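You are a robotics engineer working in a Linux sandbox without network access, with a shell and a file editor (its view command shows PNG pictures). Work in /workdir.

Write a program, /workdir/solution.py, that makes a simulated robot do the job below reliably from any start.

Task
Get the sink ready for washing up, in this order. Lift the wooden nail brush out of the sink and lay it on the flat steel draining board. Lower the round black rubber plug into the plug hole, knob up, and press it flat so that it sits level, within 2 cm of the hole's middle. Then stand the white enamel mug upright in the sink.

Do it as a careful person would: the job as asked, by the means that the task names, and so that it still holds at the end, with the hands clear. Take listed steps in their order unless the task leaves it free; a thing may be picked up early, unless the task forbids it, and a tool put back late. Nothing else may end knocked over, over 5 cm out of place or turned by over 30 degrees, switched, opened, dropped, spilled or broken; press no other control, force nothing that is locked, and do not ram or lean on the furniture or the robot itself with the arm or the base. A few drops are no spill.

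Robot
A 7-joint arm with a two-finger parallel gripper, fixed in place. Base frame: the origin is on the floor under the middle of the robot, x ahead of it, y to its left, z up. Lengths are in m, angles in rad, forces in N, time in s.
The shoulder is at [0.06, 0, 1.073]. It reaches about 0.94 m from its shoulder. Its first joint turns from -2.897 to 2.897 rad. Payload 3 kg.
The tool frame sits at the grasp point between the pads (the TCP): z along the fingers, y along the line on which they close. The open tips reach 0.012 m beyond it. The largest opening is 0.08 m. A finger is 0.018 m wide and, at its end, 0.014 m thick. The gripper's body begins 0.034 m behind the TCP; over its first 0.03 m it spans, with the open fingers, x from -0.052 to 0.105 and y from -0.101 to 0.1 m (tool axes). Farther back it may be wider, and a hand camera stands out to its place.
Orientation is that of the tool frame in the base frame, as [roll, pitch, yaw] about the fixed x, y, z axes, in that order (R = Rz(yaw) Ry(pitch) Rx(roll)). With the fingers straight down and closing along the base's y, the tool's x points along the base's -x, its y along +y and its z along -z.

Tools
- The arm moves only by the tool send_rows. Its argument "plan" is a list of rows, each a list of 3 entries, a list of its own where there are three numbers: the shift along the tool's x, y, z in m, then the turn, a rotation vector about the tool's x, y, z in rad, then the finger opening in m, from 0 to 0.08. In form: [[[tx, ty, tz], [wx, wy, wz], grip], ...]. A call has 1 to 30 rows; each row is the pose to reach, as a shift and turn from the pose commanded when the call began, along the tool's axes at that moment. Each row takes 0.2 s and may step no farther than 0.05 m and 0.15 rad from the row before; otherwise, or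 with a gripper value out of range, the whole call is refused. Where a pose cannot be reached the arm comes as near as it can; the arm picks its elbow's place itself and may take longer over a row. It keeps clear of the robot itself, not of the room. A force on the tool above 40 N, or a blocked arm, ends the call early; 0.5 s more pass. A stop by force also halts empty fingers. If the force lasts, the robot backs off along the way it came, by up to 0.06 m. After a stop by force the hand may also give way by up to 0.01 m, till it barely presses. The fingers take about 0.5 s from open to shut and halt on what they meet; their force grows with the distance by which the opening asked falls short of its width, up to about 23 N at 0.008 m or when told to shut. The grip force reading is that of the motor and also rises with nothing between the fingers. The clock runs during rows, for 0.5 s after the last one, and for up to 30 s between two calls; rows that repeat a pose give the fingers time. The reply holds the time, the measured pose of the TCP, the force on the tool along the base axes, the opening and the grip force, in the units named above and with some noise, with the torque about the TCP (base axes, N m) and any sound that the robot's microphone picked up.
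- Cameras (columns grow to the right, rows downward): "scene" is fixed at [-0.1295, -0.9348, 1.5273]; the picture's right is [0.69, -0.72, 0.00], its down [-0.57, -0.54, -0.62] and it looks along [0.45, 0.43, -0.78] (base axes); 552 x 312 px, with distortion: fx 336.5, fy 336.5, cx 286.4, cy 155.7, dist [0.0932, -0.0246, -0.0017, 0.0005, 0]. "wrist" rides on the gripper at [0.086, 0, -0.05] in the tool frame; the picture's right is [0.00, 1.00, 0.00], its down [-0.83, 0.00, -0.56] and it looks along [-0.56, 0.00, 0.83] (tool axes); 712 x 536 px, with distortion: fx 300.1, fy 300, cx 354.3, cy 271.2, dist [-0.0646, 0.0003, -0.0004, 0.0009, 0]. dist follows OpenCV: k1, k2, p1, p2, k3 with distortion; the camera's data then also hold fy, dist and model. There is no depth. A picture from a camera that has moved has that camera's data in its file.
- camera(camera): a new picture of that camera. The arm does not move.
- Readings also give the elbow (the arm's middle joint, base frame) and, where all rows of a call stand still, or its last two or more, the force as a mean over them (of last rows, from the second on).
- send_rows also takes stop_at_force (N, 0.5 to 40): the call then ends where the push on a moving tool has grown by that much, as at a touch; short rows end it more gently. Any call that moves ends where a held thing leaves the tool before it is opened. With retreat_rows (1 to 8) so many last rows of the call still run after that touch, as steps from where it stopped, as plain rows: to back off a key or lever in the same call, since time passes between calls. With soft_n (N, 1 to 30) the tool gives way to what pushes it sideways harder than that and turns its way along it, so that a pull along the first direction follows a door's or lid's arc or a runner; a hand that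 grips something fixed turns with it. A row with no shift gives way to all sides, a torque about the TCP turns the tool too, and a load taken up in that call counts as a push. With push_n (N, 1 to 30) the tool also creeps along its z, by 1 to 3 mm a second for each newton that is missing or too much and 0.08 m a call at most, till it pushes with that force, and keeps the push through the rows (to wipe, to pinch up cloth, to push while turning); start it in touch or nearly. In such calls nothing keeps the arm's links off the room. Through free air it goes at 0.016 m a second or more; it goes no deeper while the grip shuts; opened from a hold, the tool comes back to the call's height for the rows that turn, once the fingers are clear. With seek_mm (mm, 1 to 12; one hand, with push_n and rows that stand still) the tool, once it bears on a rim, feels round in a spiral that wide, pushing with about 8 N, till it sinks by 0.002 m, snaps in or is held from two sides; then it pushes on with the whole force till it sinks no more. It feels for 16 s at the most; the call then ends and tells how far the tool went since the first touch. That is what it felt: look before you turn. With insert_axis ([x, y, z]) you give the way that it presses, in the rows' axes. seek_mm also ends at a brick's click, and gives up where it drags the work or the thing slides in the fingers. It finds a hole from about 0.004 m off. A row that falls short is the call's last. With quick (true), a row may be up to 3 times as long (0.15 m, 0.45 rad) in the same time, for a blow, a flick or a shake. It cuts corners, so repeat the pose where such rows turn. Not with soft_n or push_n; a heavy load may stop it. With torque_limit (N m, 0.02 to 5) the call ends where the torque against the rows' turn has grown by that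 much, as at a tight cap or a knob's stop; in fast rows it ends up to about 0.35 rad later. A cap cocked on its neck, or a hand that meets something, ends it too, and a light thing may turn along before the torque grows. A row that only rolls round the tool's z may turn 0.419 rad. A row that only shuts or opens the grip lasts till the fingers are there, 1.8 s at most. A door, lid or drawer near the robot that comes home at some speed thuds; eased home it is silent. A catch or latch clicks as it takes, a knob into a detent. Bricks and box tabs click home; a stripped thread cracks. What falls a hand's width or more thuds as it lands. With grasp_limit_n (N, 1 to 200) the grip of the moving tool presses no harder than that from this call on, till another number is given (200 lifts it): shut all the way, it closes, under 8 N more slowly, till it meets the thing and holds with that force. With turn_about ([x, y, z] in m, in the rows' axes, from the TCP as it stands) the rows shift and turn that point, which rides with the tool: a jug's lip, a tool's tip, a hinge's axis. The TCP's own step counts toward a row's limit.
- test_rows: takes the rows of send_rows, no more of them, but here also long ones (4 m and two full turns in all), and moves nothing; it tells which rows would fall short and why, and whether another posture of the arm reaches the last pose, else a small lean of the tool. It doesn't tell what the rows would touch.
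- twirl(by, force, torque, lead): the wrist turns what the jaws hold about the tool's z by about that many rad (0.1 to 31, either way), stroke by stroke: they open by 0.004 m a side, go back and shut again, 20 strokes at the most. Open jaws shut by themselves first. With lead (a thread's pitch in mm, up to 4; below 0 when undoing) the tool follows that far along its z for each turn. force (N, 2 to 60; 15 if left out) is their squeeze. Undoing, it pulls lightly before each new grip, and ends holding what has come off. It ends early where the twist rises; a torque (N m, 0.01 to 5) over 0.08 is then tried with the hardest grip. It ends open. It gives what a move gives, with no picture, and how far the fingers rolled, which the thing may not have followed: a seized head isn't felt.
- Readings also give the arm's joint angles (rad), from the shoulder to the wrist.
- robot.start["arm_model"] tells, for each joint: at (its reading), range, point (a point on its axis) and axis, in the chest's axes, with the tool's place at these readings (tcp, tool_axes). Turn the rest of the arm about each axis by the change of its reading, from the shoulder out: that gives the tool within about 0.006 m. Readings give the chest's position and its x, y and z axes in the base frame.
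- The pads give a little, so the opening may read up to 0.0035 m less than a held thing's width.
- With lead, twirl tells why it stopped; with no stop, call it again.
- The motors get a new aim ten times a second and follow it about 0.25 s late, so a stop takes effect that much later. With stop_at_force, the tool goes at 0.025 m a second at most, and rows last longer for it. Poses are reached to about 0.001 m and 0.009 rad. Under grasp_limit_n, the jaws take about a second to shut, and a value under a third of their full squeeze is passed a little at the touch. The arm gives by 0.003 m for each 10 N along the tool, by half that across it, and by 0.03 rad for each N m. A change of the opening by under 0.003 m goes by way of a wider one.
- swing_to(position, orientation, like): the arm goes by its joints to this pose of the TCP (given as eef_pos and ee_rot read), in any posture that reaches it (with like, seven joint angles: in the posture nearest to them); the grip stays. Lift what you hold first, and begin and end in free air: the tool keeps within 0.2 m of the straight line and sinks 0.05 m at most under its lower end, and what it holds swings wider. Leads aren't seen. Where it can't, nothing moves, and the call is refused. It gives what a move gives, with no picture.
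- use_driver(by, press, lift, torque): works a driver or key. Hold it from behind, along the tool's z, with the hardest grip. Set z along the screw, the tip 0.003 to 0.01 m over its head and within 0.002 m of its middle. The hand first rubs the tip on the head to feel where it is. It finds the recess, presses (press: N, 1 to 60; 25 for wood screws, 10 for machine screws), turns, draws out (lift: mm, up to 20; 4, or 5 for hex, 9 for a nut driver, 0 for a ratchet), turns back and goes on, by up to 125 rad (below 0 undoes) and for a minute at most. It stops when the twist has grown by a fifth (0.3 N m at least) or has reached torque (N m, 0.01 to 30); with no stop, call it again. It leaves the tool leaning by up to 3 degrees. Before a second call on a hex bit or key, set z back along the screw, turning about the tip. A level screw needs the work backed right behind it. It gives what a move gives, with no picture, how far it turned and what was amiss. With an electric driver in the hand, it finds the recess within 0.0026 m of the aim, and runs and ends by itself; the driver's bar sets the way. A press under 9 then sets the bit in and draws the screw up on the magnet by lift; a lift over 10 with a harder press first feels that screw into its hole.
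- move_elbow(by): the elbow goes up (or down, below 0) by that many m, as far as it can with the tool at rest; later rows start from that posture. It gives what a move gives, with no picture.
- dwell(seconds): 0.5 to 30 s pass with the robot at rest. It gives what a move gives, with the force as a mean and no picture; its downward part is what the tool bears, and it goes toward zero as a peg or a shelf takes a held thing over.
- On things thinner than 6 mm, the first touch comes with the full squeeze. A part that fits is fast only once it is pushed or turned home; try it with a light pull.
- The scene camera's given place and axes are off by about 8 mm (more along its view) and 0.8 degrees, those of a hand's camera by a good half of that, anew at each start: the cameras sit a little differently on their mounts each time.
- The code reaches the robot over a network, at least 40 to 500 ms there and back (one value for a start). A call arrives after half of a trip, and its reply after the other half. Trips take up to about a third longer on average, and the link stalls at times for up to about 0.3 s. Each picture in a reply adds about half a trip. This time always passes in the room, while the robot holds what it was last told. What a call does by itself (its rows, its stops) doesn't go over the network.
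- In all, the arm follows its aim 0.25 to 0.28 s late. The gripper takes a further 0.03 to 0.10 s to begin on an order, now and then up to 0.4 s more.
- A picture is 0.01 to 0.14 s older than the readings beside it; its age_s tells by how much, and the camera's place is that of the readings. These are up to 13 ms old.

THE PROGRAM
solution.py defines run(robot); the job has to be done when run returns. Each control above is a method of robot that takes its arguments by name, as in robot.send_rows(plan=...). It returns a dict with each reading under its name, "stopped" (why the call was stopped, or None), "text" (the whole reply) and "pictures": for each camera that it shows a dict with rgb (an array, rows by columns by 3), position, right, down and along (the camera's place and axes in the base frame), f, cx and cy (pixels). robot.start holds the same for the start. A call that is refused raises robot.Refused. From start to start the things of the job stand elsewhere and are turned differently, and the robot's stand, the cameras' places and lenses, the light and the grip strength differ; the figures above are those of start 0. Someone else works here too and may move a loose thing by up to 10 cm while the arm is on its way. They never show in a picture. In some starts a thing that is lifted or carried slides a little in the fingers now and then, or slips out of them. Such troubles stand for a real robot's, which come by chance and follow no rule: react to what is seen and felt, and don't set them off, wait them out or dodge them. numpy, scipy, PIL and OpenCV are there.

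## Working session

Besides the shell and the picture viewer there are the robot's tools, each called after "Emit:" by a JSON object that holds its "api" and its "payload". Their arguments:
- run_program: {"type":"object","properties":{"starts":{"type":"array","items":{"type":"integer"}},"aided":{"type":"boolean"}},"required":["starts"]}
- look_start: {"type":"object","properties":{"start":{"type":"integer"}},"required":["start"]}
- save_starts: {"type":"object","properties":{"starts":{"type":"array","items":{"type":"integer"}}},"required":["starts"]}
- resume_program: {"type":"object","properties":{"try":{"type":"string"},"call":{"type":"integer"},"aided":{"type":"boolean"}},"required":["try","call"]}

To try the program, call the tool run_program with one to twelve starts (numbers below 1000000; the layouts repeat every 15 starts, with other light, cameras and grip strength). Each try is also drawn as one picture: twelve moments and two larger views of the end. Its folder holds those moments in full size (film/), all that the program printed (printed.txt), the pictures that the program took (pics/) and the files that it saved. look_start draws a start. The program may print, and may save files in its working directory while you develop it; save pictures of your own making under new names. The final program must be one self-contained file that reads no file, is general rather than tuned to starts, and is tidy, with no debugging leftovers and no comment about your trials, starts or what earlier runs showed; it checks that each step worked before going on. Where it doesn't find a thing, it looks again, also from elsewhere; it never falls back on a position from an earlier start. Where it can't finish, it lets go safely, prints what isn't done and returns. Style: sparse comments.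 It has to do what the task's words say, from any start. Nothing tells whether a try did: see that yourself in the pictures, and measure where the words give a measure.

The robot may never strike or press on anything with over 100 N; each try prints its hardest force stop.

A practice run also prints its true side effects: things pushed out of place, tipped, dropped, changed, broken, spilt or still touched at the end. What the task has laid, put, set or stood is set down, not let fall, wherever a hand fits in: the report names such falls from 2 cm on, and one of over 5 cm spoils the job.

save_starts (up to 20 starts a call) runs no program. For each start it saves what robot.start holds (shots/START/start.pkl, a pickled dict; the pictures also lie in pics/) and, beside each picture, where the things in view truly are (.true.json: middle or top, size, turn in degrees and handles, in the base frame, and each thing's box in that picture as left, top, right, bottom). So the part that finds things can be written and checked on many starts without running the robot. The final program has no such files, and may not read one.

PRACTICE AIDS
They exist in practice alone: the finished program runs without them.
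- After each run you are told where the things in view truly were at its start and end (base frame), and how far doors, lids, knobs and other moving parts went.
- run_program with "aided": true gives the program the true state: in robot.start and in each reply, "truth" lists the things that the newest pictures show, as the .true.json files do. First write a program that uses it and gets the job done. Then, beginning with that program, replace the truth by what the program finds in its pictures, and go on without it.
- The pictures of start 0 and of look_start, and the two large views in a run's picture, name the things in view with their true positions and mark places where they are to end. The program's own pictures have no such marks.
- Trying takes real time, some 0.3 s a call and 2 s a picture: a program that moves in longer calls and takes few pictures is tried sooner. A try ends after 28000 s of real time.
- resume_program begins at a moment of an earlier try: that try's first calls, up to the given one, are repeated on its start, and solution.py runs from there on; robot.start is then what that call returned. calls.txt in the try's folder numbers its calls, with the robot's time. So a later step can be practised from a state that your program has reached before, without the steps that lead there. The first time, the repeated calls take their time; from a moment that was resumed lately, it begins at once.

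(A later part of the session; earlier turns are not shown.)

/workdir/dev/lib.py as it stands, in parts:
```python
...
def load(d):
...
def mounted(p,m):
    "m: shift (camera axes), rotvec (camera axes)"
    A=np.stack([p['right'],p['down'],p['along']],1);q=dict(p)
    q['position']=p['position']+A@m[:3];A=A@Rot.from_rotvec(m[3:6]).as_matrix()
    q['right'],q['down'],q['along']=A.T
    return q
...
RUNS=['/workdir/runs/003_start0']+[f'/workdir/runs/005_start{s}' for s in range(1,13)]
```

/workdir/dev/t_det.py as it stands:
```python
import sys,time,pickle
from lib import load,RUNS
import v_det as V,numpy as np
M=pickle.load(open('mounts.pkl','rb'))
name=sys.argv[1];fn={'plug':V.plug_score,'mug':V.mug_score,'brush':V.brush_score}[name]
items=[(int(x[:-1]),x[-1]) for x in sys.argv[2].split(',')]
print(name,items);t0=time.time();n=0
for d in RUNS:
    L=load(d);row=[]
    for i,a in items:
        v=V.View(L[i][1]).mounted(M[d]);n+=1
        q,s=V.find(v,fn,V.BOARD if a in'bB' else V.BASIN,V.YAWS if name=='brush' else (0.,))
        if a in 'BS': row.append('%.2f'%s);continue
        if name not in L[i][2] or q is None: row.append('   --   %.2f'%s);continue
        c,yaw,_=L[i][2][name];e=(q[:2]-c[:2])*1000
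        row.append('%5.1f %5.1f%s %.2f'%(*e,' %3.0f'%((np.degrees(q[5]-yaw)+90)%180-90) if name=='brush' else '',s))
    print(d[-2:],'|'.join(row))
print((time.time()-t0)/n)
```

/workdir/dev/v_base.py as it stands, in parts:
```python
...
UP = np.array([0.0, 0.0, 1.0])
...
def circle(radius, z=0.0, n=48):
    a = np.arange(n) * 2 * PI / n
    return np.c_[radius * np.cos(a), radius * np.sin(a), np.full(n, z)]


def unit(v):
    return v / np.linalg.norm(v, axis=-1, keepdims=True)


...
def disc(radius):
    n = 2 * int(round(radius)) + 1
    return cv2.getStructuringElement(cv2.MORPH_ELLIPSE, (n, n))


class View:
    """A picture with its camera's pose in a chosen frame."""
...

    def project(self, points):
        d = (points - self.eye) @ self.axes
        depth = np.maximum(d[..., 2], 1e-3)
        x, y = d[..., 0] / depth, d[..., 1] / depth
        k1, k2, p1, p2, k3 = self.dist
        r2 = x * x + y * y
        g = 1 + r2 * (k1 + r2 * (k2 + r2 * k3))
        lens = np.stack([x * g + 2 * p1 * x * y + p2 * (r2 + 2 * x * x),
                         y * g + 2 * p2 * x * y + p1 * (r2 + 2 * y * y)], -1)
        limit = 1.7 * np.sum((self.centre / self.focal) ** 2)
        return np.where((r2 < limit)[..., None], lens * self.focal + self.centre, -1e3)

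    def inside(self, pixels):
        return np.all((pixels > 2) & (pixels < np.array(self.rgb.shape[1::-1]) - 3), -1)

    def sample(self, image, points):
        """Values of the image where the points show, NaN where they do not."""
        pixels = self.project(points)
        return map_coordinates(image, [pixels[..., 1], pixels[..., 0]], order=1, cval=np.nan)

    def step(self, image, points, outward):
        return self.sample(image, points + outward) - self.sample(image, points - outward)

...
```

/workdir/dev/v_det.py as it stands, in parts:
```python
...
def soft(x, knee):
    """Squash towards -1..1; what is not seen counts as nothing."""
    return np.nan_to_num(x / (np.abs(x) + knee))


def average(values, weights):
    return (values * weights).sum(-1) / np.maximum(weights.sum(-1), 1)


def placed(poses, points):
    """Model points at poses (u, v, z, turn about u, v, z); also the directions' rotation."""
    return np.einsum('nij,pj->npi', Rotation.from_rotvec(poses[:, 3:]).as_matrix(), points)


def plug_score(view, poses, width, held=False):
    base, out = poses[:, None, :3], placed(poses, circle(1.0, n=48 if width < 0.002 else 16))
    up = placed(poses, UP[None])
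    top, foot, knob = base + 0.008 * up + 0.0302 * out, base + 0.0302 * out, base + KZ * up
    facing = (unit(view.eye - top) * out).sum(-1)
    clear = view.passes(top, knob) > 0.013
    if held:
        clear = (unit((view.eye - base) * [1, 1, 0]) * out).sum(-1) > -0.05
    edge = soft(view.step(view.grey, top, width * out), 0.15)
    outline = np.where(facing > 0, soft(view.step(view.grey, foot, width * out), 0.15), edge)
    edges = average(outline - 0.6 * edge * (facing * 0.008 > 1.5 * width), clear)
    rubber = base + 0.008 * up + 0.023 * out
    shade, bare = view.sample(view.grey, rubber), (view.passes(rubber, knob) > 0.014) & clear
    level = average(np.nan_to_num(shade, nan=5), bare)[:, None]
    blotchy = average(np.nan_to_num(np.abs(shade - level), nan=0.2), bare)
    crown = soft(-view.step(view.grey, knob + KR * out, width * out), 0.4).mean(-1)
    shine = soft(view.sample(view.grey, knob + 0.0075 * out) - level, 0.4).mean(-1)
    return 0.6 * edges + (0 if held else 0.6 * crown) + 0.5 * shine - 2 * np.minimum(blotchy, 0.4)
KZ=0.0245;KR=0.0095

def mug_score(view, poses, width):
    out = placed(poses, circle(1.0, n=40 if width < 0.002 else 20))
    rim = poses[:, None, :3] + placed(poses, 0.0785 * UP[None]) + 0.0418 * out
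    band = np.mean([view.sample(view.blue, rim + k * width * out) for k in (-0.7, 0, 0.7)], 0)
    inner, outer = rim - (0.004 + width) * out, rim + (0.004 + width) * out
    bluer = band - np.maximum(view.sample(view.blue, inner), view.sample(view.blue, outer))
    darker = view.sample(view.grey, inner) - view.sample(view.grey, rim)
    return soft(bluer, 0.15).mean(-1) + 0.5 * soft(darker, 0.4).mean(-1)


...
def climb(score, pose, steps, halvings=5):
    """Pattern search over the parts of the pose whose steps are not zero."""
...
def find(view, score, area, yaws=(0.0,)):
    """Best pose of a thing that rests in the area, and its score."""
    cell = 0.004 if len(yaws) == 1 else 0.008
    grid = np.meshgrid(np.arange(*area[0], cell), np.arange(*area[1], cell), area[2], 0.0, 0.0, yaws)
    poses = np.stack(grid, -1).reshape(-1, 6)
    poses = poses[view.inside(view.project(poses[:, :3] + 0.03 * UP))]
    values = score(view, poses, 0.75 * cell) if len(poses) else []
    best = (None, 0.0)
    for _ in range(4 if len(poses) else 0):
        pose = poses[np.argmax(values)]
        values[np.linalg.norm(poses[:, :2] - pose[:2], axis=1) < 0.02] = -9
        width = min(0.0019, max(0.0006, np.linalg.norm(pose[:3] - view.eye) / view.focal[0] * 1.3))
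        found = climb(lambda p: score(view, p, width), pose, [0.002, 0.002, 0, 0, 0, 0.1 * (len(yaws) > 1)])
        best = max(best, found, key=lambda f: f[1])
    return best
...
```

View /tmp/z.png

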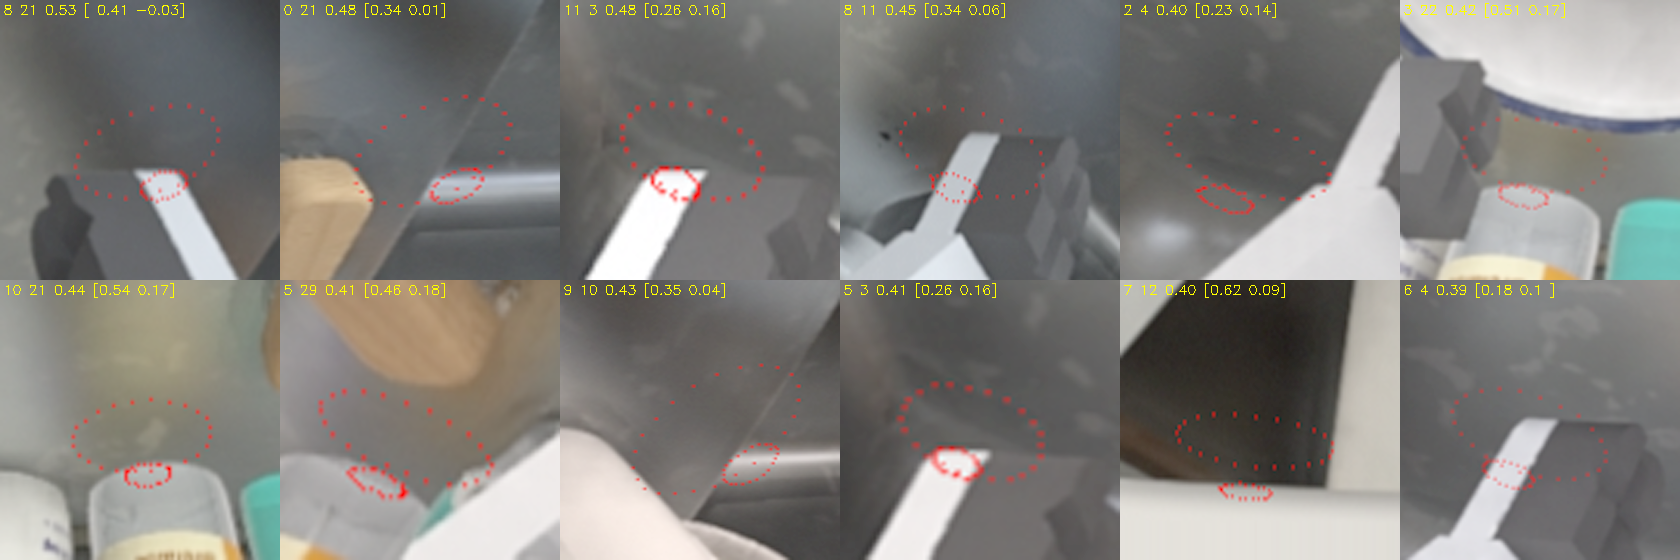

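```bash
cd /workdir/dev; python3 - <<'E'
s=open('v_det.py').read()
a=s.index("    crown = soft(");b=s.index("KZ=")
s=s[:a]+'''    crown = soft(-view.step(view.grey, knob + KR * out, width * out), 0.4).mean(-1)
    gleam = np.maximum(*[view.sample(view.grey, knob + r * out) for r in (0.005, 0.0082)])
    lone = soft(gleam - np.maximum(view.sample(view.grey, knob + (0.012 + width) * out), level), 0.4)
    lone = np.sort(lone)[:, :lone.shape[1] * 3 // 4].mean(-1)
    return 0.7 * edges + (0 if held else 0.4 * crown + 0.6 * lone) - 2 * np.minimum(blotchy, 0.4)
'''+s[b:]
s=s.replace("""    poses = poses[view.inside(view.project(poses[:, :3] + 0.03 * UP))]
""","""    middles = poses[:, :3] + 0.02 * UP
    poses = poses[np.isfinite(view.sample(view.grey, middles)) & (unit(view.eye - middles)[:, 2] > 0.5)]
""")
open('v_det.py','w').write(s)
s=open('v_base.py').read()
s=s.replace("""    def project(""","""    def hide_hand(self, tcp, tool, opening):
        \"\"\"Blank the parts of the picture that the fingers and the palm cover.\"\"\"
        mask = np.zeros(self.grey.shape, np.uint8)
        inner = opening / 2 - 0.003
        parts = [[(x, side * (inner + y), z) for x, z, wide in ((0.012, 0.015, 0.021), (-0.012, 0.015, 0.021), (0.016, -0.034, 0.034), (-0.012, -0.034, 0.034))
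                  for y in (0, wide)] for side in (-1, 1)]
        for part in parts:
            corners = self.project(tcp + np.array(part) @ tool.T, limit=9)
            cv2.fillConvexPoly(mask, cv2.convexHull(np.int32(corners)), 1)
        mask[int(self.project(tcp + tool @ [0, 0, -0.03])[1]):] = 1
        for image in (self.grey, self.blue, self.wood):
            image[cv2.dilate(mask, disc(10)) > 0] = np.nan
        return self

    def project(""").replace("def project(self, points):","def project(self, points, limit=None):").replace("limit = 1.7","limit = limit or 1.7")
open('v_base.py','w').write(s)
E
cat >> lib.py <<'E'
CAMP=np.array([0.0863,0,-0.0507]);CAMA=np.array([[0,1,0],[-0.8269,0,-0.5623],[-0.5623,0,0.8269]]).T
def toolof(p):
    R=np.stack([p['right'],p['down'],p['along']],1)@CAMA.T
    return p['position']-R@CAMP,R
E
sed -i 's/v=V.View(L\[i\]\[1\]).mounted(M\[d\]);n+=1/v=V.View(L[i][1]).mounted(M[d]).hide_hand(*toolof(L[i][1]),0.08);n+=1/; s/from lib import load,RUNS/from lib import load,RUNS,toolof/' t_det.py
python3 t_det.py plug 1b,2b,10b,11b,12b > /tmp/a & python3 t_det.py plug 3S,4S,20B,21B,22B,29B,28B > /tmp/b; wait; paste /tmp/a /tmp/b
python3 - <<'E'
import sys;sys.path.insert(0,'/workdir/dev')
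from lib import *
import v_det as V
r=[]
for k,i,o in((1,2,0.08),(3,2,0.08),(7,11,0.08),(5,15,0.019),(9,15,0.019),(7,24,0.004)):
    L=load(RUNS[k]);v=V.View(L[i][1]).hide_hand(*toolof(L[i][1]),o);im=L[i][1]['rgb'].copy();im[np.isnan(v.grey),2]//=3;r.append(cv2.resize(im[250:,:,::-1],None,fx=0.75,fy=0.75))
cv2.imwrite('/tmp/z.png',np.vstack([np.hstack(r[:3]),np.hstack(r[3:])]))
E
```

```text
plug [(1, 'b'), (2, 'b'), (10, 'b'), (11, 'b'), (12, 'b')]	plug [(3, 'S'), (4, 'S'), (20, 'B'), (21, 'B'), (22, 'B'), (29, 'B'), (28, 'B')]
t0  -1.0  -0.6 1.11| -0.1  -0.3 0.77|-33.5 298.3 0.07|  0.0  -0.2 0.91|  0.0  -0.7 0.84	t0 0.09|0.08|0.00|0.41|0.11|0.00|0.00
t1  -0.9  -1.1 1.05| -0.4  -0.9 0.64| -0.1  -1.4 0.86|  0.4  -0.7 0.97|  0.5  -0.6 0.86	t1 0.27|0.12|0.00|0.25|0.30|0.01|0.00
t2  -1.4   1.2 0.85|  0.3   0.5 1.08|-47.7 254.2 0.05|  0.8   0.9 0.82|  0.9   0.5 0.58	t2 0.07|0.14|0.00|0.09|0.14|0.00|0.00
t3  -0.3  -0.4 1.12| -1.2   1.5 0.57|  0.5  -0.9 0.79|  0.0   0.7 1.05| -0.2   0.7 0.69	t3 0.06|0.17|0.00|0.13|0.04|0.00|0.00
t4  -1.4  -1.5 1.01| -1.5  -0.5 0.59|-32.0 300.9 0.03| -1.2  -0.6 0.89| -0.9  -0.3 0.83	t4 0.08|0.03|0.00|0.10|0.09|0.01|0.00
t5  -0.7  -0.7 1.15|  0.1  -0.1 0.82|-38.9 298.1 0.09|  0.0  -0.5 0.90|  0.0  -1.4 0.68	t5 0.05|0.05|0.00|0.16|0.11|0.00|0.00
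t6   0.4  -1.6 1.15| -0.2  -0.9 0.81| -0.4  -1.1 0.88| -0.2  -1.3 0.98| -0.2  -1.2 0.76	t6 0.06|0.08|0.00|0.17|0.28|0.00|0.00
t7  -0.1  -0.5 1.12| -0.4  -0.6 0.74|  0.1  -1.1 0.86|  0.0  -0.7 1.03|-43.1  43.3 0.20	t7 0.04|0.07|0.00|0.20|0.36|0.00|0.00
t8  -0.7  -1.1 0.99| -0.5  -0.9 0.59|-73.5 147.3 0.18| -0.2   0.8 0.36| -1.1  -1.0 0.48	t8 0.03|0.07|0.00|0.18|0.01|0.00|0.01
t9  -0.9  -0.1 1.07| -1.1   0.3 0.72| -0.5   0.2 0.39| -0.6  -0.2 0.97| -0.5  -0.1 0.87	t9 0.09|0.04|0.00|0.07|0.11|0.00|0.00
10  -0.7   0.4 1.07| -1.0  -0.6 0.93|-59.0  99.4 0.27| -0.7  -0.1 1.04| -0.4   0.0 0.97	10 0.03|0.12|0.00|0.17|0.07|0.00|0.00
11  -0.9  -0.6 0.97|  0.6   0.0 1.03|121.9 192.5 0.11|  0.3   0.8 0.75|  0.6   0.7 0.90	11 0.05|0.09|0.00|0.24|0.17|0.00|0.00
12  -0.1  -0.9 1.14|  0.1  -0.4 0.73|  0.8  -1.3 0.85|  0.5  -0.2 0.87|  0.4  -1.1 0.65	12 0.06|0.04|0.00|0.24|0.26|0.00|0.00
0.41408572930556076	0.3059893021216759
```

View /tmp/z.png

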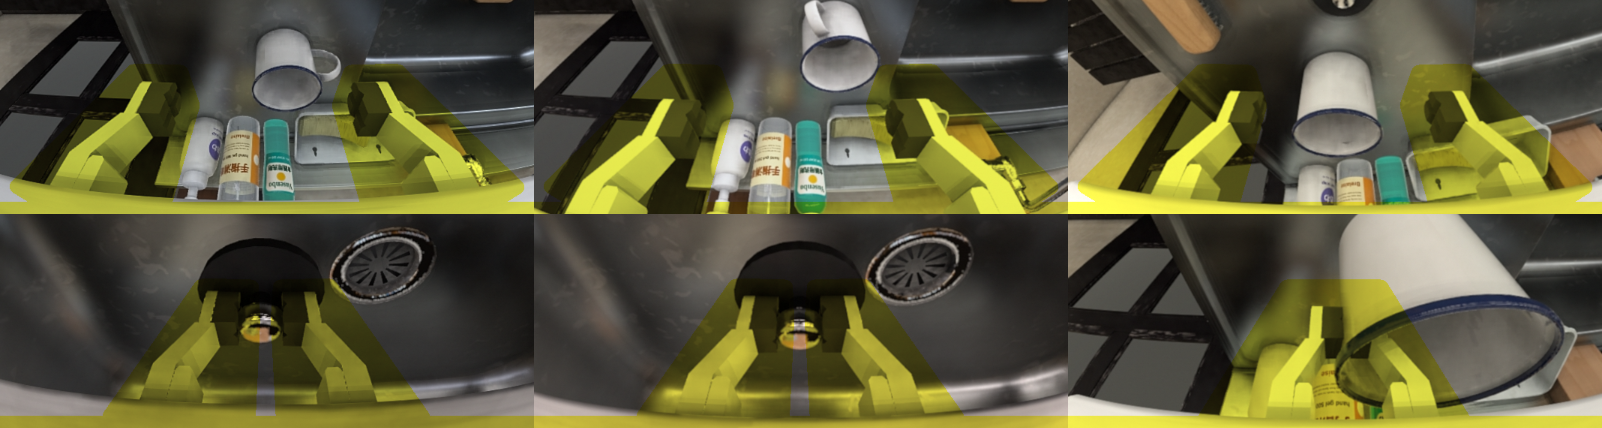

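```bash
cd /workdir/dev; python3 - <<'E'
s=open('v_det.py').read()
s=s.replace("    edges = average(outline - 0.6","    edges = average(np.maximum(outline, -0.5 * outline) - 0.6")
open('v_det.py','w').write(s)
E
cat > t_held.py <<'E'
from lib import *
import v_det as V,sys
M=pickle.load(open('mounts.pkl','rb'))
for d in RUNS:
    L=load(d);row=[]
    for i in (13,14,15,16):
        v=V.View(L[i][1]).mounted(M[d]);tcp,R=toolof(L[i][1]);c,_,tilt=L[i][2]['plug']
        f=lambda w:(lambda p:V.plug_score(v,p,w,True))
        q=np.r_[tcp-[0,0,0.0215],0,0,0]
        if sys.argv[1]=='level':
            q[2]=c[2]-0.0135
            q,s=V.climb(f(0.0012),q,[0.002,0.002,0,0,0,0],2);q,s=V.climb(f(0.0005),q,[0.0005,0.0005,0,0,0,0],4)
        else:
            q,s=V.climb(f(0.0012),q,[0.002,0.002,0.002,0.05,0.05,0],2);q,s=V.climb(f(0.0005),q,[0.0005,0.0005,0.0005,0.02,0.02,0],4)
        m=q[:3]+Rot.from_rotvec(q[3:]).apply([0,0,0.0135])
        e=R.T@(m-c)*1000;a=R.T@(q[:3]-tcp)*1000
        row.append(('%4.1f %4.1f'%tuple(e[:2]))+(' (%4.1f %4.1f)'%tuple(a[:2]) if sys.argv[1]=='level' else ' %4.1f t%2.0f'%(e[2],np.degrees(np.linalg.norm(q[3:]))))+'/%2d %.2f'%(tilt,s))
    print(d[-2:],' | '.join(row))
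E
python3 t_held.py level > /tmp/a & python3 t_held.py free > /tmp/b; wait; cat /tmp/a /tmp/b
```

```text
t0 -0.0  0.8 (-0.6  0.2)/ 0 0.31 | -1.3  0.3 (-1.5  0.2)/ 0 0.32 | -1.8  0.1 (-1.4  0.2)/ 0 0.50 | -1.5 -0.1 (-1.6  0.1)/ 0 0.46
t1  3.6 -0.3 ( 5.0  0.5)/ 0 0.05 |  1.1 -1.3 ( 1.7 -1.3)/ 0 -0.23 | -0.5 -0.6 ( 0.8 -0.4)/ 0 0.20 |  0.3 -0.7 ( 1.1 -0.4)/ 0 0.15
t2  3.3  3.7 ( 3.3  3.7)/ 0 0.13 |  1.8  4.7 ( 2.2  4.6)/ 0 -0.06 | -1.6  2.0 (-0.6  3.7)/11 0.16 | -2.1  0.8 (-0.3  2.6)/11 0.22
t3  4.6 -0.3 ( 4.8 -0.5)/ 0 0.11 |  3.3 -3.5 ( 3.5 -4.0)/ 0 -0.09 | -1.4  0.4 (-1.1  0.2)/ 0 0.11 | -0.9  0.2 (-1.1 -0.1)/ 0 0.08
t4  3.0  6.3 ( 1.3  6.2)/ 0 -0.03 | -2.1 -0.1 (-3.5 -0.1)/ 0 -0.28 | -1.1  0.4 (-3.0 -0.3)/ 0 -0.23 |  0.2  6.5 (-1.2  6.1)/ 0 -0.04
t5  4.2  3.7 ( 2.9  4.1)/ 0 0.08 |  3.5  3.9 ( 3.0  4.5)/ 0 -0.06 |  1.5 -0.4 ( 0.9 -0.1)/ 0 -0.14 |  1.0 -2.8 ( 0.1 -2.6)/ 0 0.07
t6  6.2 -0.0 ( 5.8 -0.7)/ 0 0.18 | -0.0 -0.4 (-0.2 -1.0)/ 0 -0.04 | -0.7  0.1 (-0.5 -0.8)/ 0 0.29 |  0.5 -0.0 ( 1.4 -0.7)/ 0 0.26
t7  3.8 -3.2 ( 2.6 -3.1)/ 0 0.15 | -0.5 -5.8 (-1.8 -5.5)/ 0 -0.17 | -0.3  0.3 (-1.6 -0.0)/ 0 0.07 |  0.9  0.7 (-0.5  0.2)/ 0 0.11
t8  2.2 -2.9 ( 2.2 -3.3)/ 0 0.04 |  5.0 -2.2 ( 5.4 -2.6)/ 0 -0.15 | -0.1 -0.9 (-0.9 -1.5)/ 4 -0.07 |  2.8 -1.8 ( 1.9 -2.7)/ 4 0.15
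t9  5.5 -1.0 ( 4.0 -0.6)/ 0 0.07 | -0.8  0.1 (-2.3  0.3)/ 0 -0.29 | -1.4 -0.1 (-1.9  0.2)/ 0 -0.20 |  0.8  0.9 (-0.1  0.7)/ 0 -0.01
10  4.1  1.5 ( 4.4  1.3)/ 0 0.12 | -0.0 -3.0 ( 0.6 -2.7)/ 0 -0.13 | -1.6  3.8 (-0.7  3.8)/ 0 0.02 |  0.3  1.7 (-0.3  1.0)/ 2 0.06
11  2.3  2.1 ( 3.5  2.5)/ 0 0.15 | -0.4 -0.7 ( 0.6 -0.4)/ 0 0.19 | -1.6 -0.2 ( 0.3 -0.4)/ 0 0.38 | -0.7  0.1 ( 0.7 -0.6)/ 0 0.38
12  0.9 -0.2 ( 1.3 -0.5)/ 0 0.24 | -0.1 -0.4 (-0.2 -0.6)/ 0 0.02 | -1.3  0.0 (-0.6 -0.6)/ 0 0.23 | -0.8  0.2 (-0.3 -0.5)/ 0 0.21
t0 -1.8  0.9  2.4 t 3/ 0 0.38 | -2.4  0.2  0.8 t 5/ 0 0.40 | -2.1  0.4  0.1 t 7/ 0 0.65 |  1.8  0.2 -5.1 t11/ 0 0.49
t1 -0.7 -1.1  3.3 t 4/ 0 0.27 | -8.3 -1.4 13.1 t12/ 0 0.15 | -3.8 -0.8  4.9 t 5/ 0 0.26 | -0.9  0.0  3.4 t 1/ 0 0.26
t2 -6.2 -1.0  9.7 t 9/ 0 0.21 |  2.7  5.4 -0.2 t 2/ 0 -0.04 | -6.9 -0.5  6.6 t 6/11 0.40 | -6.9 -0.1  6.2 t 6/11 0.41
t3  2.0  0.1  1.5 t 6/ 0 0.20 | -3.1  0.3  3.9 t 7/ 0 0.15 | -6.2 -0.7  5.2 t 4/ 0 0.31 | -5.0  0.2  5.0 t 1/ 0 0.22
t4  1.7  1.0  5.7 t13/ 0 0.16 |  3.3 -0.2 11.9 t 9/ 0 0.10 |  1.7  4.0  1.5 t 7/ 0 0.04 |  3.0  0.0  3.2 t 6/ 0 0.16
t5  2.0  0.6  3.8 t 9/ 0 0.19 |  2.4  0.7 11.4 t 8/ 0 -0.02 | -5.7 -0.4  8.2 t 6/ 0 0.25 | -3.1 -0.2  6.1 t 3/ 0 0.25
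t6  1.1  0.1  3.0 t 6/ 0 0.26 | -3.2 -0.2  5.6 t 9/ 0 0.15 | -1.2  0.5  1.0 t 4/ 0 0.38 | -2.2 -0.5  1.0 t 3/ 0 0.33
t7  2.6 -2.4  3.7 t 8/ 0 0.21 | -8.0 -4.4 17.9 t26/ 0 0.15 | -4.5  0.9  5.2 t 3/ 0 0.29 | -2.5  0.5  2.7 t 1/ 0 0.28
t8 -12.0 -0.1 21.8 t14/ 0 0.27 | -9.0 -1.5  8.5 t 1/ 0 0.06 | -7.6  0.3 11.8 t12/ 4 0.30 | -4.0  0.4  5.7 t 4/ 4 0.32
t9 -2.9  0.3  6.7 t 3/ 0 0.22 |  5.3 -2.0 11.8 t13/ 0 0.11 | -4.9 -0.6  6.4 t 3/ 0 0.20 | -3.0  0.6  4.4 t 3/ 0 0.19
10  0.1  0.9  2.6 t 6/ 0 0.27 | -7.6  0.5  8.0 t 9/ 0 0.15 | -7.3  0.6  6.9 t 5/ 0 0.19 | -6.1  1.7  5.6 t 3/ 2 0.23
11 -0.1 -1.4  3.1 t 6/ 0 0.24 | -0.8 -0.9  0.4 t 3/ 0 0.27 | -1.2 -0.1 -0.6 t 5/ 0 0.56 | -0.7  0.2  0.3 t 5/ 0 0.52
12 -0.3 -0.2  1.4 t 1/ 0 0.36 | -1.9 -0.6  2.7 t 1/ 0 0.18 | -3.0 -0.1  2.8 t 4/ 0 0.42 | -4.2 -0.0  5.5 t 2/ 0 0.32
```

```bash
cd /workdir/dev; python3 - <<'E'
s=open('v_det.py').read()
s=s.replace("def mug_score",'''def held_plug_score(view, poses, width):
    """Only the arc of the disc that stands out before the fingers is seen."""
    a = np.arctan2(*(view.eye - poses[0, :3])[1::-1]) + np.linspace(-ARC, ARC, 50)
    out = placed(poses, np.c_[np.cos(a), np.sin(a), 0 * a])
    foot = poses[:, None, :3] + RB * out
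    top = foot + placed(poses, HT * UP[None]) + (RT - RB) * out
    side = np.clip((unit(view.eye - top) * out).sum(-1) * HT / width / 2 - 0.5, 0, 1)
    outline = soft(view.step(view.grey, foot, width * out), 0.5)
    return outline.mean(-1) - (side * soft(view.step(view.grey, top, width * out), 0.5)).mean(-1)
ARC=1.25;RB=0.0302;RT=0.0302;HT=0.008


def mug_score''')
open('v_det.py','w').write(s)
E
sed -i 's/V.plug_score(v,p,w,True)/V.held_plug_score(v,p,w)/' t_held.py
python3 t_held.py level > /tmp/a & python3 t_held.py free > /tmp/b; wait; cat /tmp/a /tmp/b
cat > z6.py <<'E'
from lib import *
import v_det as V,sys
M=pickle.load(open('mounts.pkl','rb'))
r=[]
for k in (0,1,2,3,4,8):
    d=RUNS[k];L=load(d);i=15;v=V.View(L[i][1]).mounted(M[d]);c=L[i][2]['plug'][0]-[0,0,0.0135]
    uv=v.project(c+[0,0,0.008]).round();K=2.6
    im=cv2.getRectSubPix(L[i][1]['rgb'],(215,150),tuple(map(float,uv)));im=cv2.resize(im,None,fx=K,fy=K,interpolation=cv2.INTER_CUBIC)
    im=(255*np.clip(im/140.,0,1)**0.6).astype(np.uint8)
    for P in(V.circle(0.0302,0.008),V.circle(0.0302,0),V.circle(0.0095,0.0245)):
        for x in v.project(c+P): cv2.circle(im,tuple(np.round((x-uv+[107.5,75])*K-0.5).astype(int).tolist()),1,(255,0,0))
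    r.append(im[...,::-1])
cv2.imwrite('/tmp/z.png',np.vstack([np.hstack(r[:3]),np.hstack(r[3:])]))
E
python3 z6.py
```

```text
t0  0.3  1.3 (-0.3  0.7)/ 0 0.65 | -1.5  0.4 (-1.6  0.2)/ 0 0.59 | -2.1  0.3 (-1.7  0.3)/ 0 0.63 | -1.7 -0.0 (-1.7  0.2)/ 0 0.49
t1  0.6 -0.8 ( 2.0 -0.0)/ 0 0.54 | -0.4 -0.5 ( 0.2 -0.5)/ 0 0.45 | -1.2 -0.6 ( 0.1 -0.3)/ 0 0.66 | -0.6 -0.7 ( 0.2 -0.4)/ 0 0.57
t2 -0.3 -0.3 (-0.3 -0.3)/ 0 0.48 | -2.8  0.6 (-2.3  0.5)/ 0 0.31 | -2.5  0.5 (-1.5  2.2)/11 0.53 | -2.8 -0.2 (-1.0  1.6)/11 0.44
t3  0.7 -0.3 ( 0.9 -0.5)/ 0 0.54 | -1.9  1.0 (-1.7  0.6)/ 0 0.36 | -2.3  0.4 (-2.1  0.3)/ 0 0.69 | -1.8  0.5 (-2.0  0.2)/ 0 0.65
t4  0.6  0.3 (-1.1  0.2)/ 0 0.54 | -2.1 -0.1 (-3.5 -0.2)/ 0 0.47 | -1.3  0.5 (-3.2 -0.1)/ 0 0.63 | -1.7  0.4 (-3.2 -0.1)/ 0 0.61
t5  1.5 -1.2 ( 0.3 -0.8)/ 0 0.55 | -1.3 -0.6 (-1.7 -0.0)/ 0 0.32 | -1.2 -0.4 (-1.7 -0.1)/ 0 0.66 | -1.0 -0.3 (-1.9 -0.2)/ 0 0.62
t6  1.7 -0.6 ( 1.3 -1.2)/ 0 0.63 | -0.9  0.3 (-1.1 -0.2)/ 0 0.35 | -0.8  0.2 (-0.7 -0.7)/ 0 0.69 | -1.8 -0.2 (-0.9 -0.8)/ 0 0.64
t7  4.1 -3.0 ( 2.9 -2.9)/ 0 0.47 | -1.3  0.1 (-2.6  0.4)/ 0 0.33 | -1.1  0.4 (-2.4  0.1)/ 0 0.59 | -1.0  0.5 (-2.4  0.0)/ 0 0.56
t8  0.3  1.0 ( 0.4  0.6)/ 0 0.67 | -0.8  1.3 (-0.4  0.9)/ 0 0.27 | -1.3 -0.0 (-2.1 -0.7)/ 4 0.64 | -1.1  0.0 (-1.9 -0.8)/ 4 0.60
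t9  1.2 -0.1 (-0.3  0.3)/ 0 0.55 | -0.8  0.2 (-2.3  0.4)/ 0 0.45 | -1.5  0.0 (-2.1  0.4)/ 0 0.61 | -1.6  0.5 (-2.5  0.3)/ 0 0.55
10  0.1  1.1 ( 0.4  0.9)/ 0 0.59 | -2.5  0.2 (-1.9  0.4)/ 0 0.51 | -2.8  0.5 (-1.9  0.5)/ 0 0.69 | -1.9  0.8 (-2.4  0.1)/ 2 0.66
11  0.7 -0.3 ( 1.9  0.1)/ 0 0.62 | -1.5 -1.2 (-0.5 -0.9)/ 0 0.30 | -1.7 -0.2 ( 0.3 -0.4)/ 0 0.68 | -0.7  0.2 ( 0.6 -0.4)/ 0 0.57
12  0.6 -0.5 ( 1.0 -0.8)/ 0 0.55 | -0.8 -0.5 (-0.9 -0.6)/ 0 0.31 | -1.6  0.1 (-0.9 -0.5)/ 0 0.61 | -1.3  0.0 (-0.8 -0.7)/ 0 0.55
t0 -4.1  0.9  6.7 t 1/ 0 0.79 | -0.6  0.3 -2.1 t 7/ 0 0.79 |  1.2  0.3 -5.1 t12/ 0 0.96 |  0.6  0.2 -3.6 t11/ 0 0.83
t1 -1.8 -1.1  3.4 t 1/ 0 0.64 | -0.1 -0.5 -0.6 t 5/ 0 0.58 |  2.7 -0.5 -6.2 t12/ 0 0.97 |  2.4 -0.6 -5.1 t11/ 0 0.89
t2 -3.7  0.2  4.1 t 1/ 0 0.55 | -1.1  0.5 -2.9 t 7/ 0 0.36 |  3.0 -1.1 -7.8 t17/11 0.91 |  1.8 -1.3 -6.7 t17/11 0.84
t3 -0.8 -0.2  1.5 t 2/ 0 0.60 | -7.7  1.8  6.3 t 8/ 0 0.45 |  2.5  0.5 -7.2 t13/ 0 0.96 |  2.2  0.5 -6.1 t12/ 0 0.91
t4 -1.9 -0.0  3.2 t 0/ 0 0.63 |  1.0 -0.2 -5.0 t10/ 0 0.54 |  2.3  0.6 -5.4 t12/ 0 0.94 |  2.6  0.3 -6.6 t14/ 0 0.92
t5 -0.6 -0.9  2.4 t 2/ 0 0.62 | -0.8 -0.5 -0.8 t 4/ 0 0.35 |  2.0 -0.2 -4.9 t12/ 0 0.98 |  2.5 -0.2 -5.7 t12/ 0 0.93
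t6  1.8 -0.5 -0.6 t 3/ 0 0.66 | -4.0  0.8  3.0 t 7/ 0 0.42 |  3.7  0.4 -6.9 t13/ 0 0.96 |  3.5  0.1 -8.0 t14/ 0 0.92
t7  5.7 -3.6 -2.8 t 8/ 0 0.52 | -7.1  1.5  6.2 t 8/ 0 0.42 |  3.7 -0.0 -7.0 t13/ 0 0.89 |  3.3  0.2 -6.5 t13/ 0 0.84
t8 -1.3  1.0  2.3 t 1/ 0 0.70 |  0.4  1.2 -2.6 t 4/ 0 0.30 |  2.9  0.6 -6.4 t13/ 4 0.93 |  2.7  0.8 -5.9 t13/ 4 0.87
t9 -1.0  0.0  3.1 t 1/ 0 0.63 |  1.6  0.1 -4.0 t 8/ 0 0.53 |  2.7 -0.1 -6.4 t14/ 0 0.93 |  2.6  0.6 -6.7 t13/ 0 0.86
10 -4.4  1.1  6.6 t 4/ 0 0.66 | -2.3  0.1 -0.5 t 2/ 0 0.52 |  0.9  0.5 -5.6 t12/ 0 1.00 |  2.6  1.0 -6.8 t13/ 2 0.93
11 -1.2 -0.9  1.7 t 3/ 0 0.72 | -3.2 -2.1  1.8 t13/ 0 0.45 |  1.5 -0.3 -5.2 t11/ 0 0.99 |  1.5  0.3 -3.6 t10/ 0 0.89
12 -3.4 -0.5  7.3 t 4/ 0 0.61 |  2.3 -0.3 -5.6 t 8/ 0 0.38 |  2.0  0.2 -5.9 t11/ 0 0.89 |  1.1  0.0 -4.1 t10/ 0 0.81
```

View /tmp/z.png

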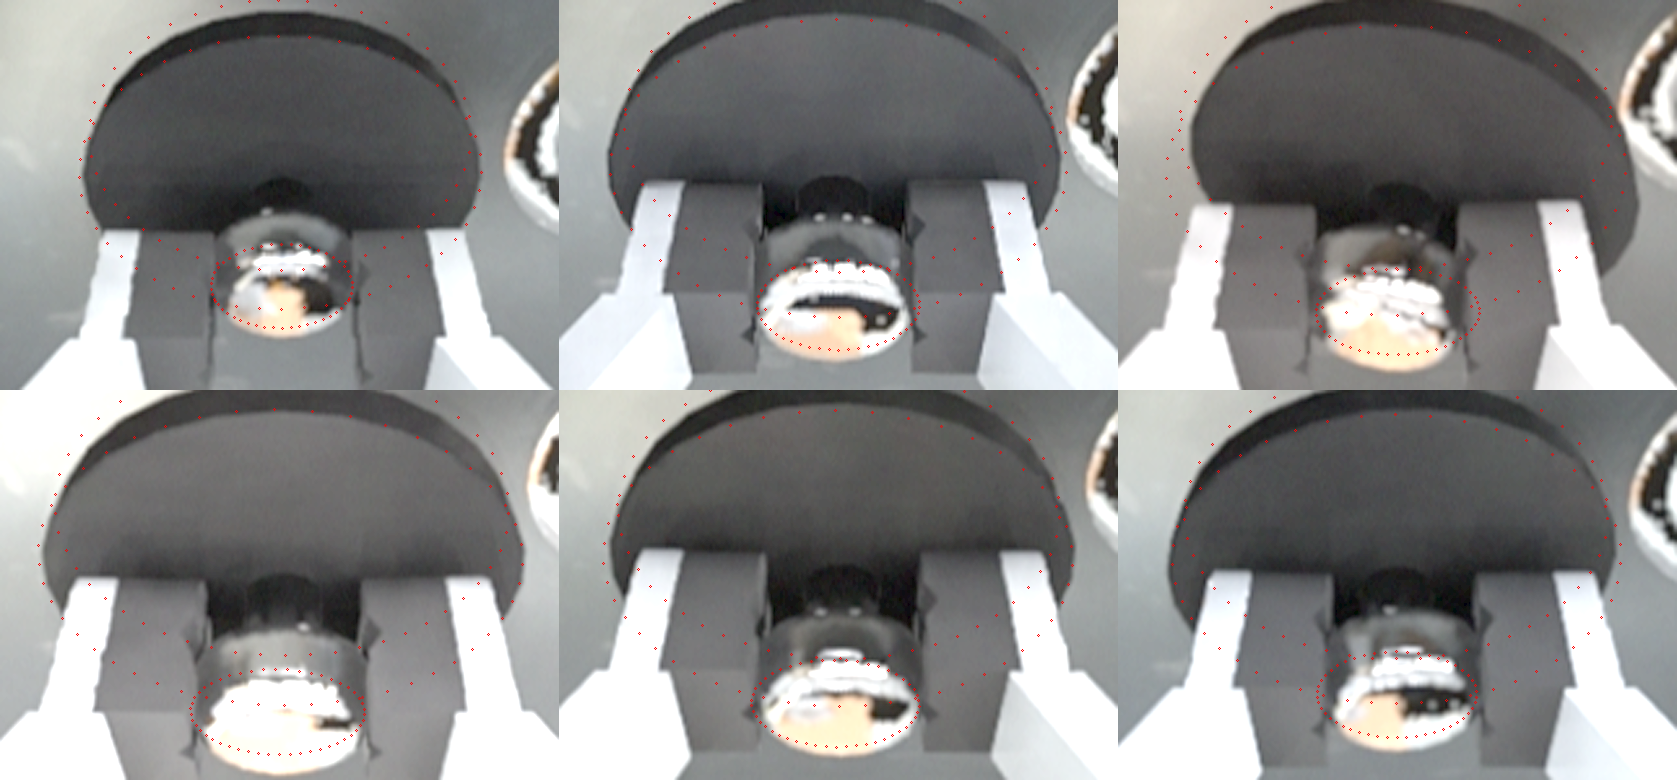

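```bash
cd /workdir/dev; cat > z7.py <<'E'
from lib import *
import v_det as V,sys
M=pickle.load(open('mounts.pkl','rb'))
D=[]
for d in RUNS:
    L=load(d)
    for i in (15,):
        if L[i][2]['plug'][2]==0: D.append((V.View(L[i][1]).mounted(M[d]),np.r_[L[i][2]['plug'][0]-[0,0,0.0135],0,0,0]))
for HT in (0.007,0.008,0.009):
  for RT in(0.0300,0.0305):
    row=[]
    for RB in (0.0275,0.028,0.0285,0.029):
        V.RB,V.RT,V.HT=RB,RT,HT;S=[];E=[]
        for v,q0 in D:
            q,s=V.climb(lambda p:V.held_plug_score(v,p,0.0005),q0,[0.0005,0.0005,0.0005,0,0,0],3);S.append(s);E.append((q-q0)[:3]*1000)
        row.append('%.3f %s'%(np.mean(S),np.mean(E,0)[1:].round(1)))
    print(HT,RT,row)
E
python3 z7.py
```

```text
0.007 0.03 ['0.505 [-2.5  2.3]', '0.711 [-3.1  3.5]', '0.847 [-1.9  2.4]', '0.923 [-0.2  0.6]']
0.007 0.0305 ['0.376 [ 0. -0.]', '0.494 [-1.3  1.6]', '0.736 [-2.6  3.6]', '0.843 [-0.7  1.6]']
0.008 0.03 ['0.697 [-3.2  2.8]', '0.780 [-2.1  1.8]', '0.839 [-0.8  0.4]', '0.840 [ 0.5 -0.9]']
0.008 0.0305 ['0.527 [-1.7  1.2]', '0.731 [-3.2  3.4]', '0.804 [-1.6  1.8]', '0.848 [0.  0.1]']
0.009 0.03 ['0.723 [-1.9  0.6]', '0.735 [-0.5 -0.9]', '0.720 [ 0.4 -1.5]', '0.638 [-0.  -0.2]']
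0.009 0.0305 ['0.682 [-2.5  1.7]', '0.767 [-2.6  2.2]', '0.761 [-0.6  0.1]', '0.729 [ 0.9 -1.4]']
```

```bash
cd /workdir/dev; sed -i 's/for HT in (0.007,0.008,0.009)/for HT in (0.006,0.0065,0.007,0.0075)/; s/for RT in(0.0300,0.0305)/for RT in(0.0297,0.0300,0.0303)/; s/for RB in (0.0275,0.028,0.0285,0.029)/for RB in (0.0287,0.029,0.0293,0.0296)/' z7.py; python3 z7.py
```

```text
0.006 0.0297 ['0.882 [-1.4  2.3]', '0.947 [-0.6  1.5]', '0.983 [0.1 0.7]', '0.987 [ 0.8 -0. ]']
0.006 0.03 ['0.792 [-2.   3.2]', '0.878 [-0.8  1.9]', '0.943 [0.1 1. ]', '0.980 [0.8 0.3]']
0.006 0.0303 ['0.693 [-2.7  4.3]', '0.783 [-1.2  2.6]', '0.871 [-0.1  1.4]', '0.938 [0.9 0.3]']
0.0065 0.0297 ['0.920 [-1.2  1.7]', '0.959 [-0.4  0.8]', '0.968 [0.3 0.1]', '0.942 [ 0.9 -0.4]']
0.0065 0.03 ['0.852 [-1.5  2.3]', '0.916 [-0.4  1.1]', '0.958 [0.4 0.3]', '0.970 [ 1.2 -0.5]']
0.0065 0.0303 ['0.768 [-2.   3.1]', '0.848 [-0.7  1.7]', '0.913 [0.2 0.7]', '0.956 [ 1.1 -0.3]']
0.007 0.0297 ['0.924 [-0.9  1. ]', '0.939 [-0.1  0.2]', '0.920 [ 0.6 -0.5]', '0.863 [ 1.3 -1.2]']
0.007 0.03 ['0.881 [-1.1  1.5]', '0.923 [-0.2  0.6]', '0.941 [ 0.7 -0.4]', '0.925 [ 1.4 -1.1]']
0.007 0.0303 ['0.819 [-1.4  2.1]', '0.879 [-0.4  1. ]', '0.923 [0.5 0.1]', '0.942 [ 1.4 -0.9]']
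0.0075 0.0297 ['0.894 [-0.6  0.3]', '0.882 [ 0.2 -0.5]', '0.832 [ 0.9 -1.1]', '0.748 [ 1.6 -1.8]']
0.0075 0.03 ['0.882 [-0.7  0.8]', '0.899 [ 0.1 -0.1]', '0.888 [ 0.9 -1. ]', '0.842 [ 1.6 -1.6]']
0.0075 0.0303 ['0.849 [-1.3  1.7]', '0.883 [0.  0.2]', '0.901 [ 0.9 -0.7]', '0.894 [ 1.8 -1.7]']
```

```bash
cd /workdir/dev; sed -i 's/^ARC=1.25;RB=0.0302;RT=0.0302;HT=0.008/ARC=1.3;RB=0.0293;RT=0.0298;HT=0.0064/' v_det.py
python3 - <<'E'
s=open('v_det.py').read()
s=s.replace("base + 0.008 * up + 0.0302 * out, base + 0.0302 * out","base + HT * up + 0.030 * out, base + 0.0298 * out").replace("facing * 0.008 >","facing * HT >").replace("base + 0.008 * up + 0.023","base + HT * up + 0.023").replace("KZ=0.0245;KR=0.0095","KZ=0.0252;KR=0.0095")
open('v_det.py','w').write(s)
s=open('t_held.py').read().replace("(13,14,15,16)","(14,15,16)")
open('t_held.py','w').write(s)
E
(python3 t_held.py level;python3 t_det.py plug 1b,2b,11b,12b,21B,22B) > /tmp/a & python3 t_held.py free > /tmp/b; wait; cat /tmp/a /tmp/b
```

```text
t0 -1.0  0.3 (-1.2  0.2)/ 0 0.72 | -0.9  0.3 (-0.5  0.4)/ 0 0.96 | -0.5  0.1 (-0.6  0.4)/ 0 0.82
t1  0.2 -0.5 ( 0.8 -0.5)/ 0 0.49 | -0.2 -0.6 ( 1.1 -0.3)/ 0 0.93 |  0.4 -0.6 ( 1.2 -0.4)/ 0 0.85
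t2 -2.0  0.5 (-1.6  0.4)/ 0 0.30 | -1.5  0.2 (-0.5  1.9)/11 0.56 | -1.9 -0.0 (-0.2  1.8)/11 0.46
t3 -0.9  0.9 (-0.8  0.5)/ 0 0.43 | -1.3  0.4 (-1.1  0.2)/ 0 0.93 | -0.8  0.4 (-0.9  0.1)/ 0 0.89
t4 -1.1 -0.1 (-2.6 -0.2)/ 0 0.49 | -0.1  0.6 (-2.1 -0.1)/ 0 0.95 | -0.6  0.4 (-2.0 -0.1)/ 0 0.90
t5 -0.3 -0.7 (-0.7 -0.1)/ 0 0.30 |  0.0 -0.3 (-0.6 -0.0)/ 0 0.99 |  0.1 -0.3 (-0.8 -0.1)/ 0 0.92
t6  0.1  0.2 (-0.1 -0.4)/ 0 0.40 |  0.2  0.2 ( 0.4 -0.7)/ 0 0.95 | -0.8 -0.4 ( 0.1 -1.0)/ 0 0.88
t7 -0.5 -0.1 (-1.8  0.1)/ 0 0.42 |  0.0  0.2 (-1.2 -0.1)/ 0 0.89 |  0.1  0.4 (-1.3 -0.1)/ 0 0.85
t8 -1.7  0.1 (-1.4 -0.3)/ 0 0.32 | -0.2  0.3 (-1.0 -0.3)/ 4 0.84 |  0.1  0.6 (-0.8 -0.3)/ 4 0.76
t9  0.0  0.1 (-1.5  0.3)/ 0 0.46 | -0.3 -0.1 (-0.8  0.3)/ 0 0.90 | -0.5  0.5 (-1.4  0.3)/ 0 0.80
10 -1.6  0.1 (-1.0  0.4)/ 0 0.54 | -1.7  0.5 (-0.7  0.5)/ 0 1.02 | -0.9  1.0 (-1.4  0.3)/ 2 0.89
11 -0.3 -1.2 ( 0.7 -0.9)/ 0 0.43 | -0.7 -0.3 ( 1.3 -0.5)/ 0 0.93 |  0.3  0.2 ( 1.6 -0.4)/ 0 0.83
12 -0.2 -0.3 (-0.3 -0.4)/ 0 0.31 | -0.6  0.1 ( 0.1 -0.5)/ 0 0.85 | -0.4 -0.0 ( 0.2 -0.7)/ 0 0.77
plug [(1, 'b'), (2, 'b'), (11, 'b'), (12, 'b'), (21, 'B'), (22, 'B')]
t0  -1.1  -0.6 1.05|  0.5   0.1 0.77|  0.0  -0.4 0.85| -0.2  -0.4 0.82|0.48|0.20
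t1  -0.9  -0.4 1.00|  1.3  -0.3 0.73|  0.8  -0.4 0.92|  0.5  -0.8 0.83|0.31|0.34
t2  -1.1   0.8 0.80|  0.3   0.3 1.02|  0.9   1.8 0.89|  1.0   1.2 0.71|0.19|0.18
t3  -0.6   0.6 1.07|  0.0   1.5 0.79| -0.1   0.7 1.01| -1.5  -3.5 0.45|0.20|0.14
t4  -2.0  -0.1 0.97|  0.1   0.2 0.70| -0.9   0.3 0.87| -0.9  -0.1 0.84|0.16|0.10
t5  -0.9  -0.2 1.11|  0.8   0.4 0.86| -0.1  -0.1 0.91|  0.6  -0.4 0.74|0.23|0.20
t6   0.1  -1.6 1.09|  0.8  -0.4 0.83| -0.4  -1.3 0.96|  0.0  -0.6 0.72|0.27|0.30
t7   0.0   0.0 1.07|  0.6   0.0 0.79|  0.1   0.0 0.96|-44.1  43.6 0.24|0.28|0.44
t8  -1.2  -0.6 0.94|  0.1   0.1 0.70|  0.0   0.0 0.67| -0.4  -0.5 0.64|0.26|0.11
t9  -1.0   0.4 1.01|  0.0   1.1 0.77| -0.6  -0.1 0.92| -0.5  -0.2 0.85|0.15|0.17
10  -0.9   0.5 1.01| -0.5   0.6 1.00| -0.5   0.1 0.99| -0.4   0.0 0.88|0.23|0.22
11  -0.8   0.2 0.88|  0.6   0.2 0.97|  0.7   0.9 0.88| -0.2   0.9 0.90|0.32|0.28
12   0.0  -1.2 1.07|  1.5   0.3 0.76|  0.3  -0.1 0.88|  0.5  -0.2 0.60|0.33|0.28
0.4043047764362433
t0 -3.3  0.3  4.6 t 6/ 0 0.77 | -2.4  0.4  2.7 t 2/ 0 0.95 |  1.0  0.4 -11.0 t 9/ 0 0.11
t1 -0.6 -0.5  2.0 t 4/ 0 0.55 | -0.7 -0.6  1.2 t 2/ 0 0.93 | -0.7 -0.7  1.9 t 2/ 0 0.86
t2 -3.1  0.5  2.2 t 4/ 0 0.36 | -1.2 -0.2 -0.0 t10/11 0.88 |  0.4 -0.8 -3.1 t10/11 0.82
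t3 -2.3  0.9  1.9 t 2/ 0 0.45 | -1.3  0.4  0.5 t 2/ 0 0.96 | -0.0  0.4 -0.9 t 0/ 0 0.92
t4 -0.4 -0.2 -1.0 t 1/ 0 0.50 | -2.5  0.4  3.9 t 3/ 0 0.89 | -0.8  0.4  0.4 t 1/ 0 0.90
t5 -1.4 -0.7  2.2 t 4/ 0 0.33 | -1.9 -0.4  3.5 t 3/ 0 0.97 | -1.5 -0.3  2.9 t 3/ 0 0.87
t6 -6.1  0.7  9.6 t 9/ 0 0.45 | -1.0  0.2  2.6 t 4/ 0 0.94 |  1.3 -0.1 -3.0 t 2/ 0 0.94
t7 -10.5  2.0 14.9 t11/ 0 0.45 | -1.6  0.3  2.6 t 3/ 0 0.88 | -1.0  0.5  1.9 t 2/ 0 0.84
t8 -12.1 -2.1 14.1 t 8/ 0 0.34 | -2.0  0.1  3.0 t 6/ 4 0.88 | -0.3  0.5  0.8 t 4/ 4 0.86
t9 -2.0  0.2  4.0 t 6/ 0 0.48 | -1.8 -0.2  2.6 t 2/ 0 0.89 |  0.7  0.6 -1.9 t 2/ 0 0.83
10 -5.7  0.4  7.1 t 7/ 0 0.54 | -4.4  0.6  4.7 t 5/ 0 0.98 | -2.7  0.9  3.3 t 5/ 2 0.91
11  2.2 -1.2 -4.6 t 4/ 0 0.45 | -3.7 -0.6  5.0 t 4/ 0 0.92 | -0.7  0.2  1.8 t 2/ 0 0.84
12  1.0 -0.4 -1.6 t 2/ 0 0.36 | -0.1  0.1 -0.7 t 1/ 0 0.86 | -3.1 -0.4  4.8 t 4/ 0 0.73
```

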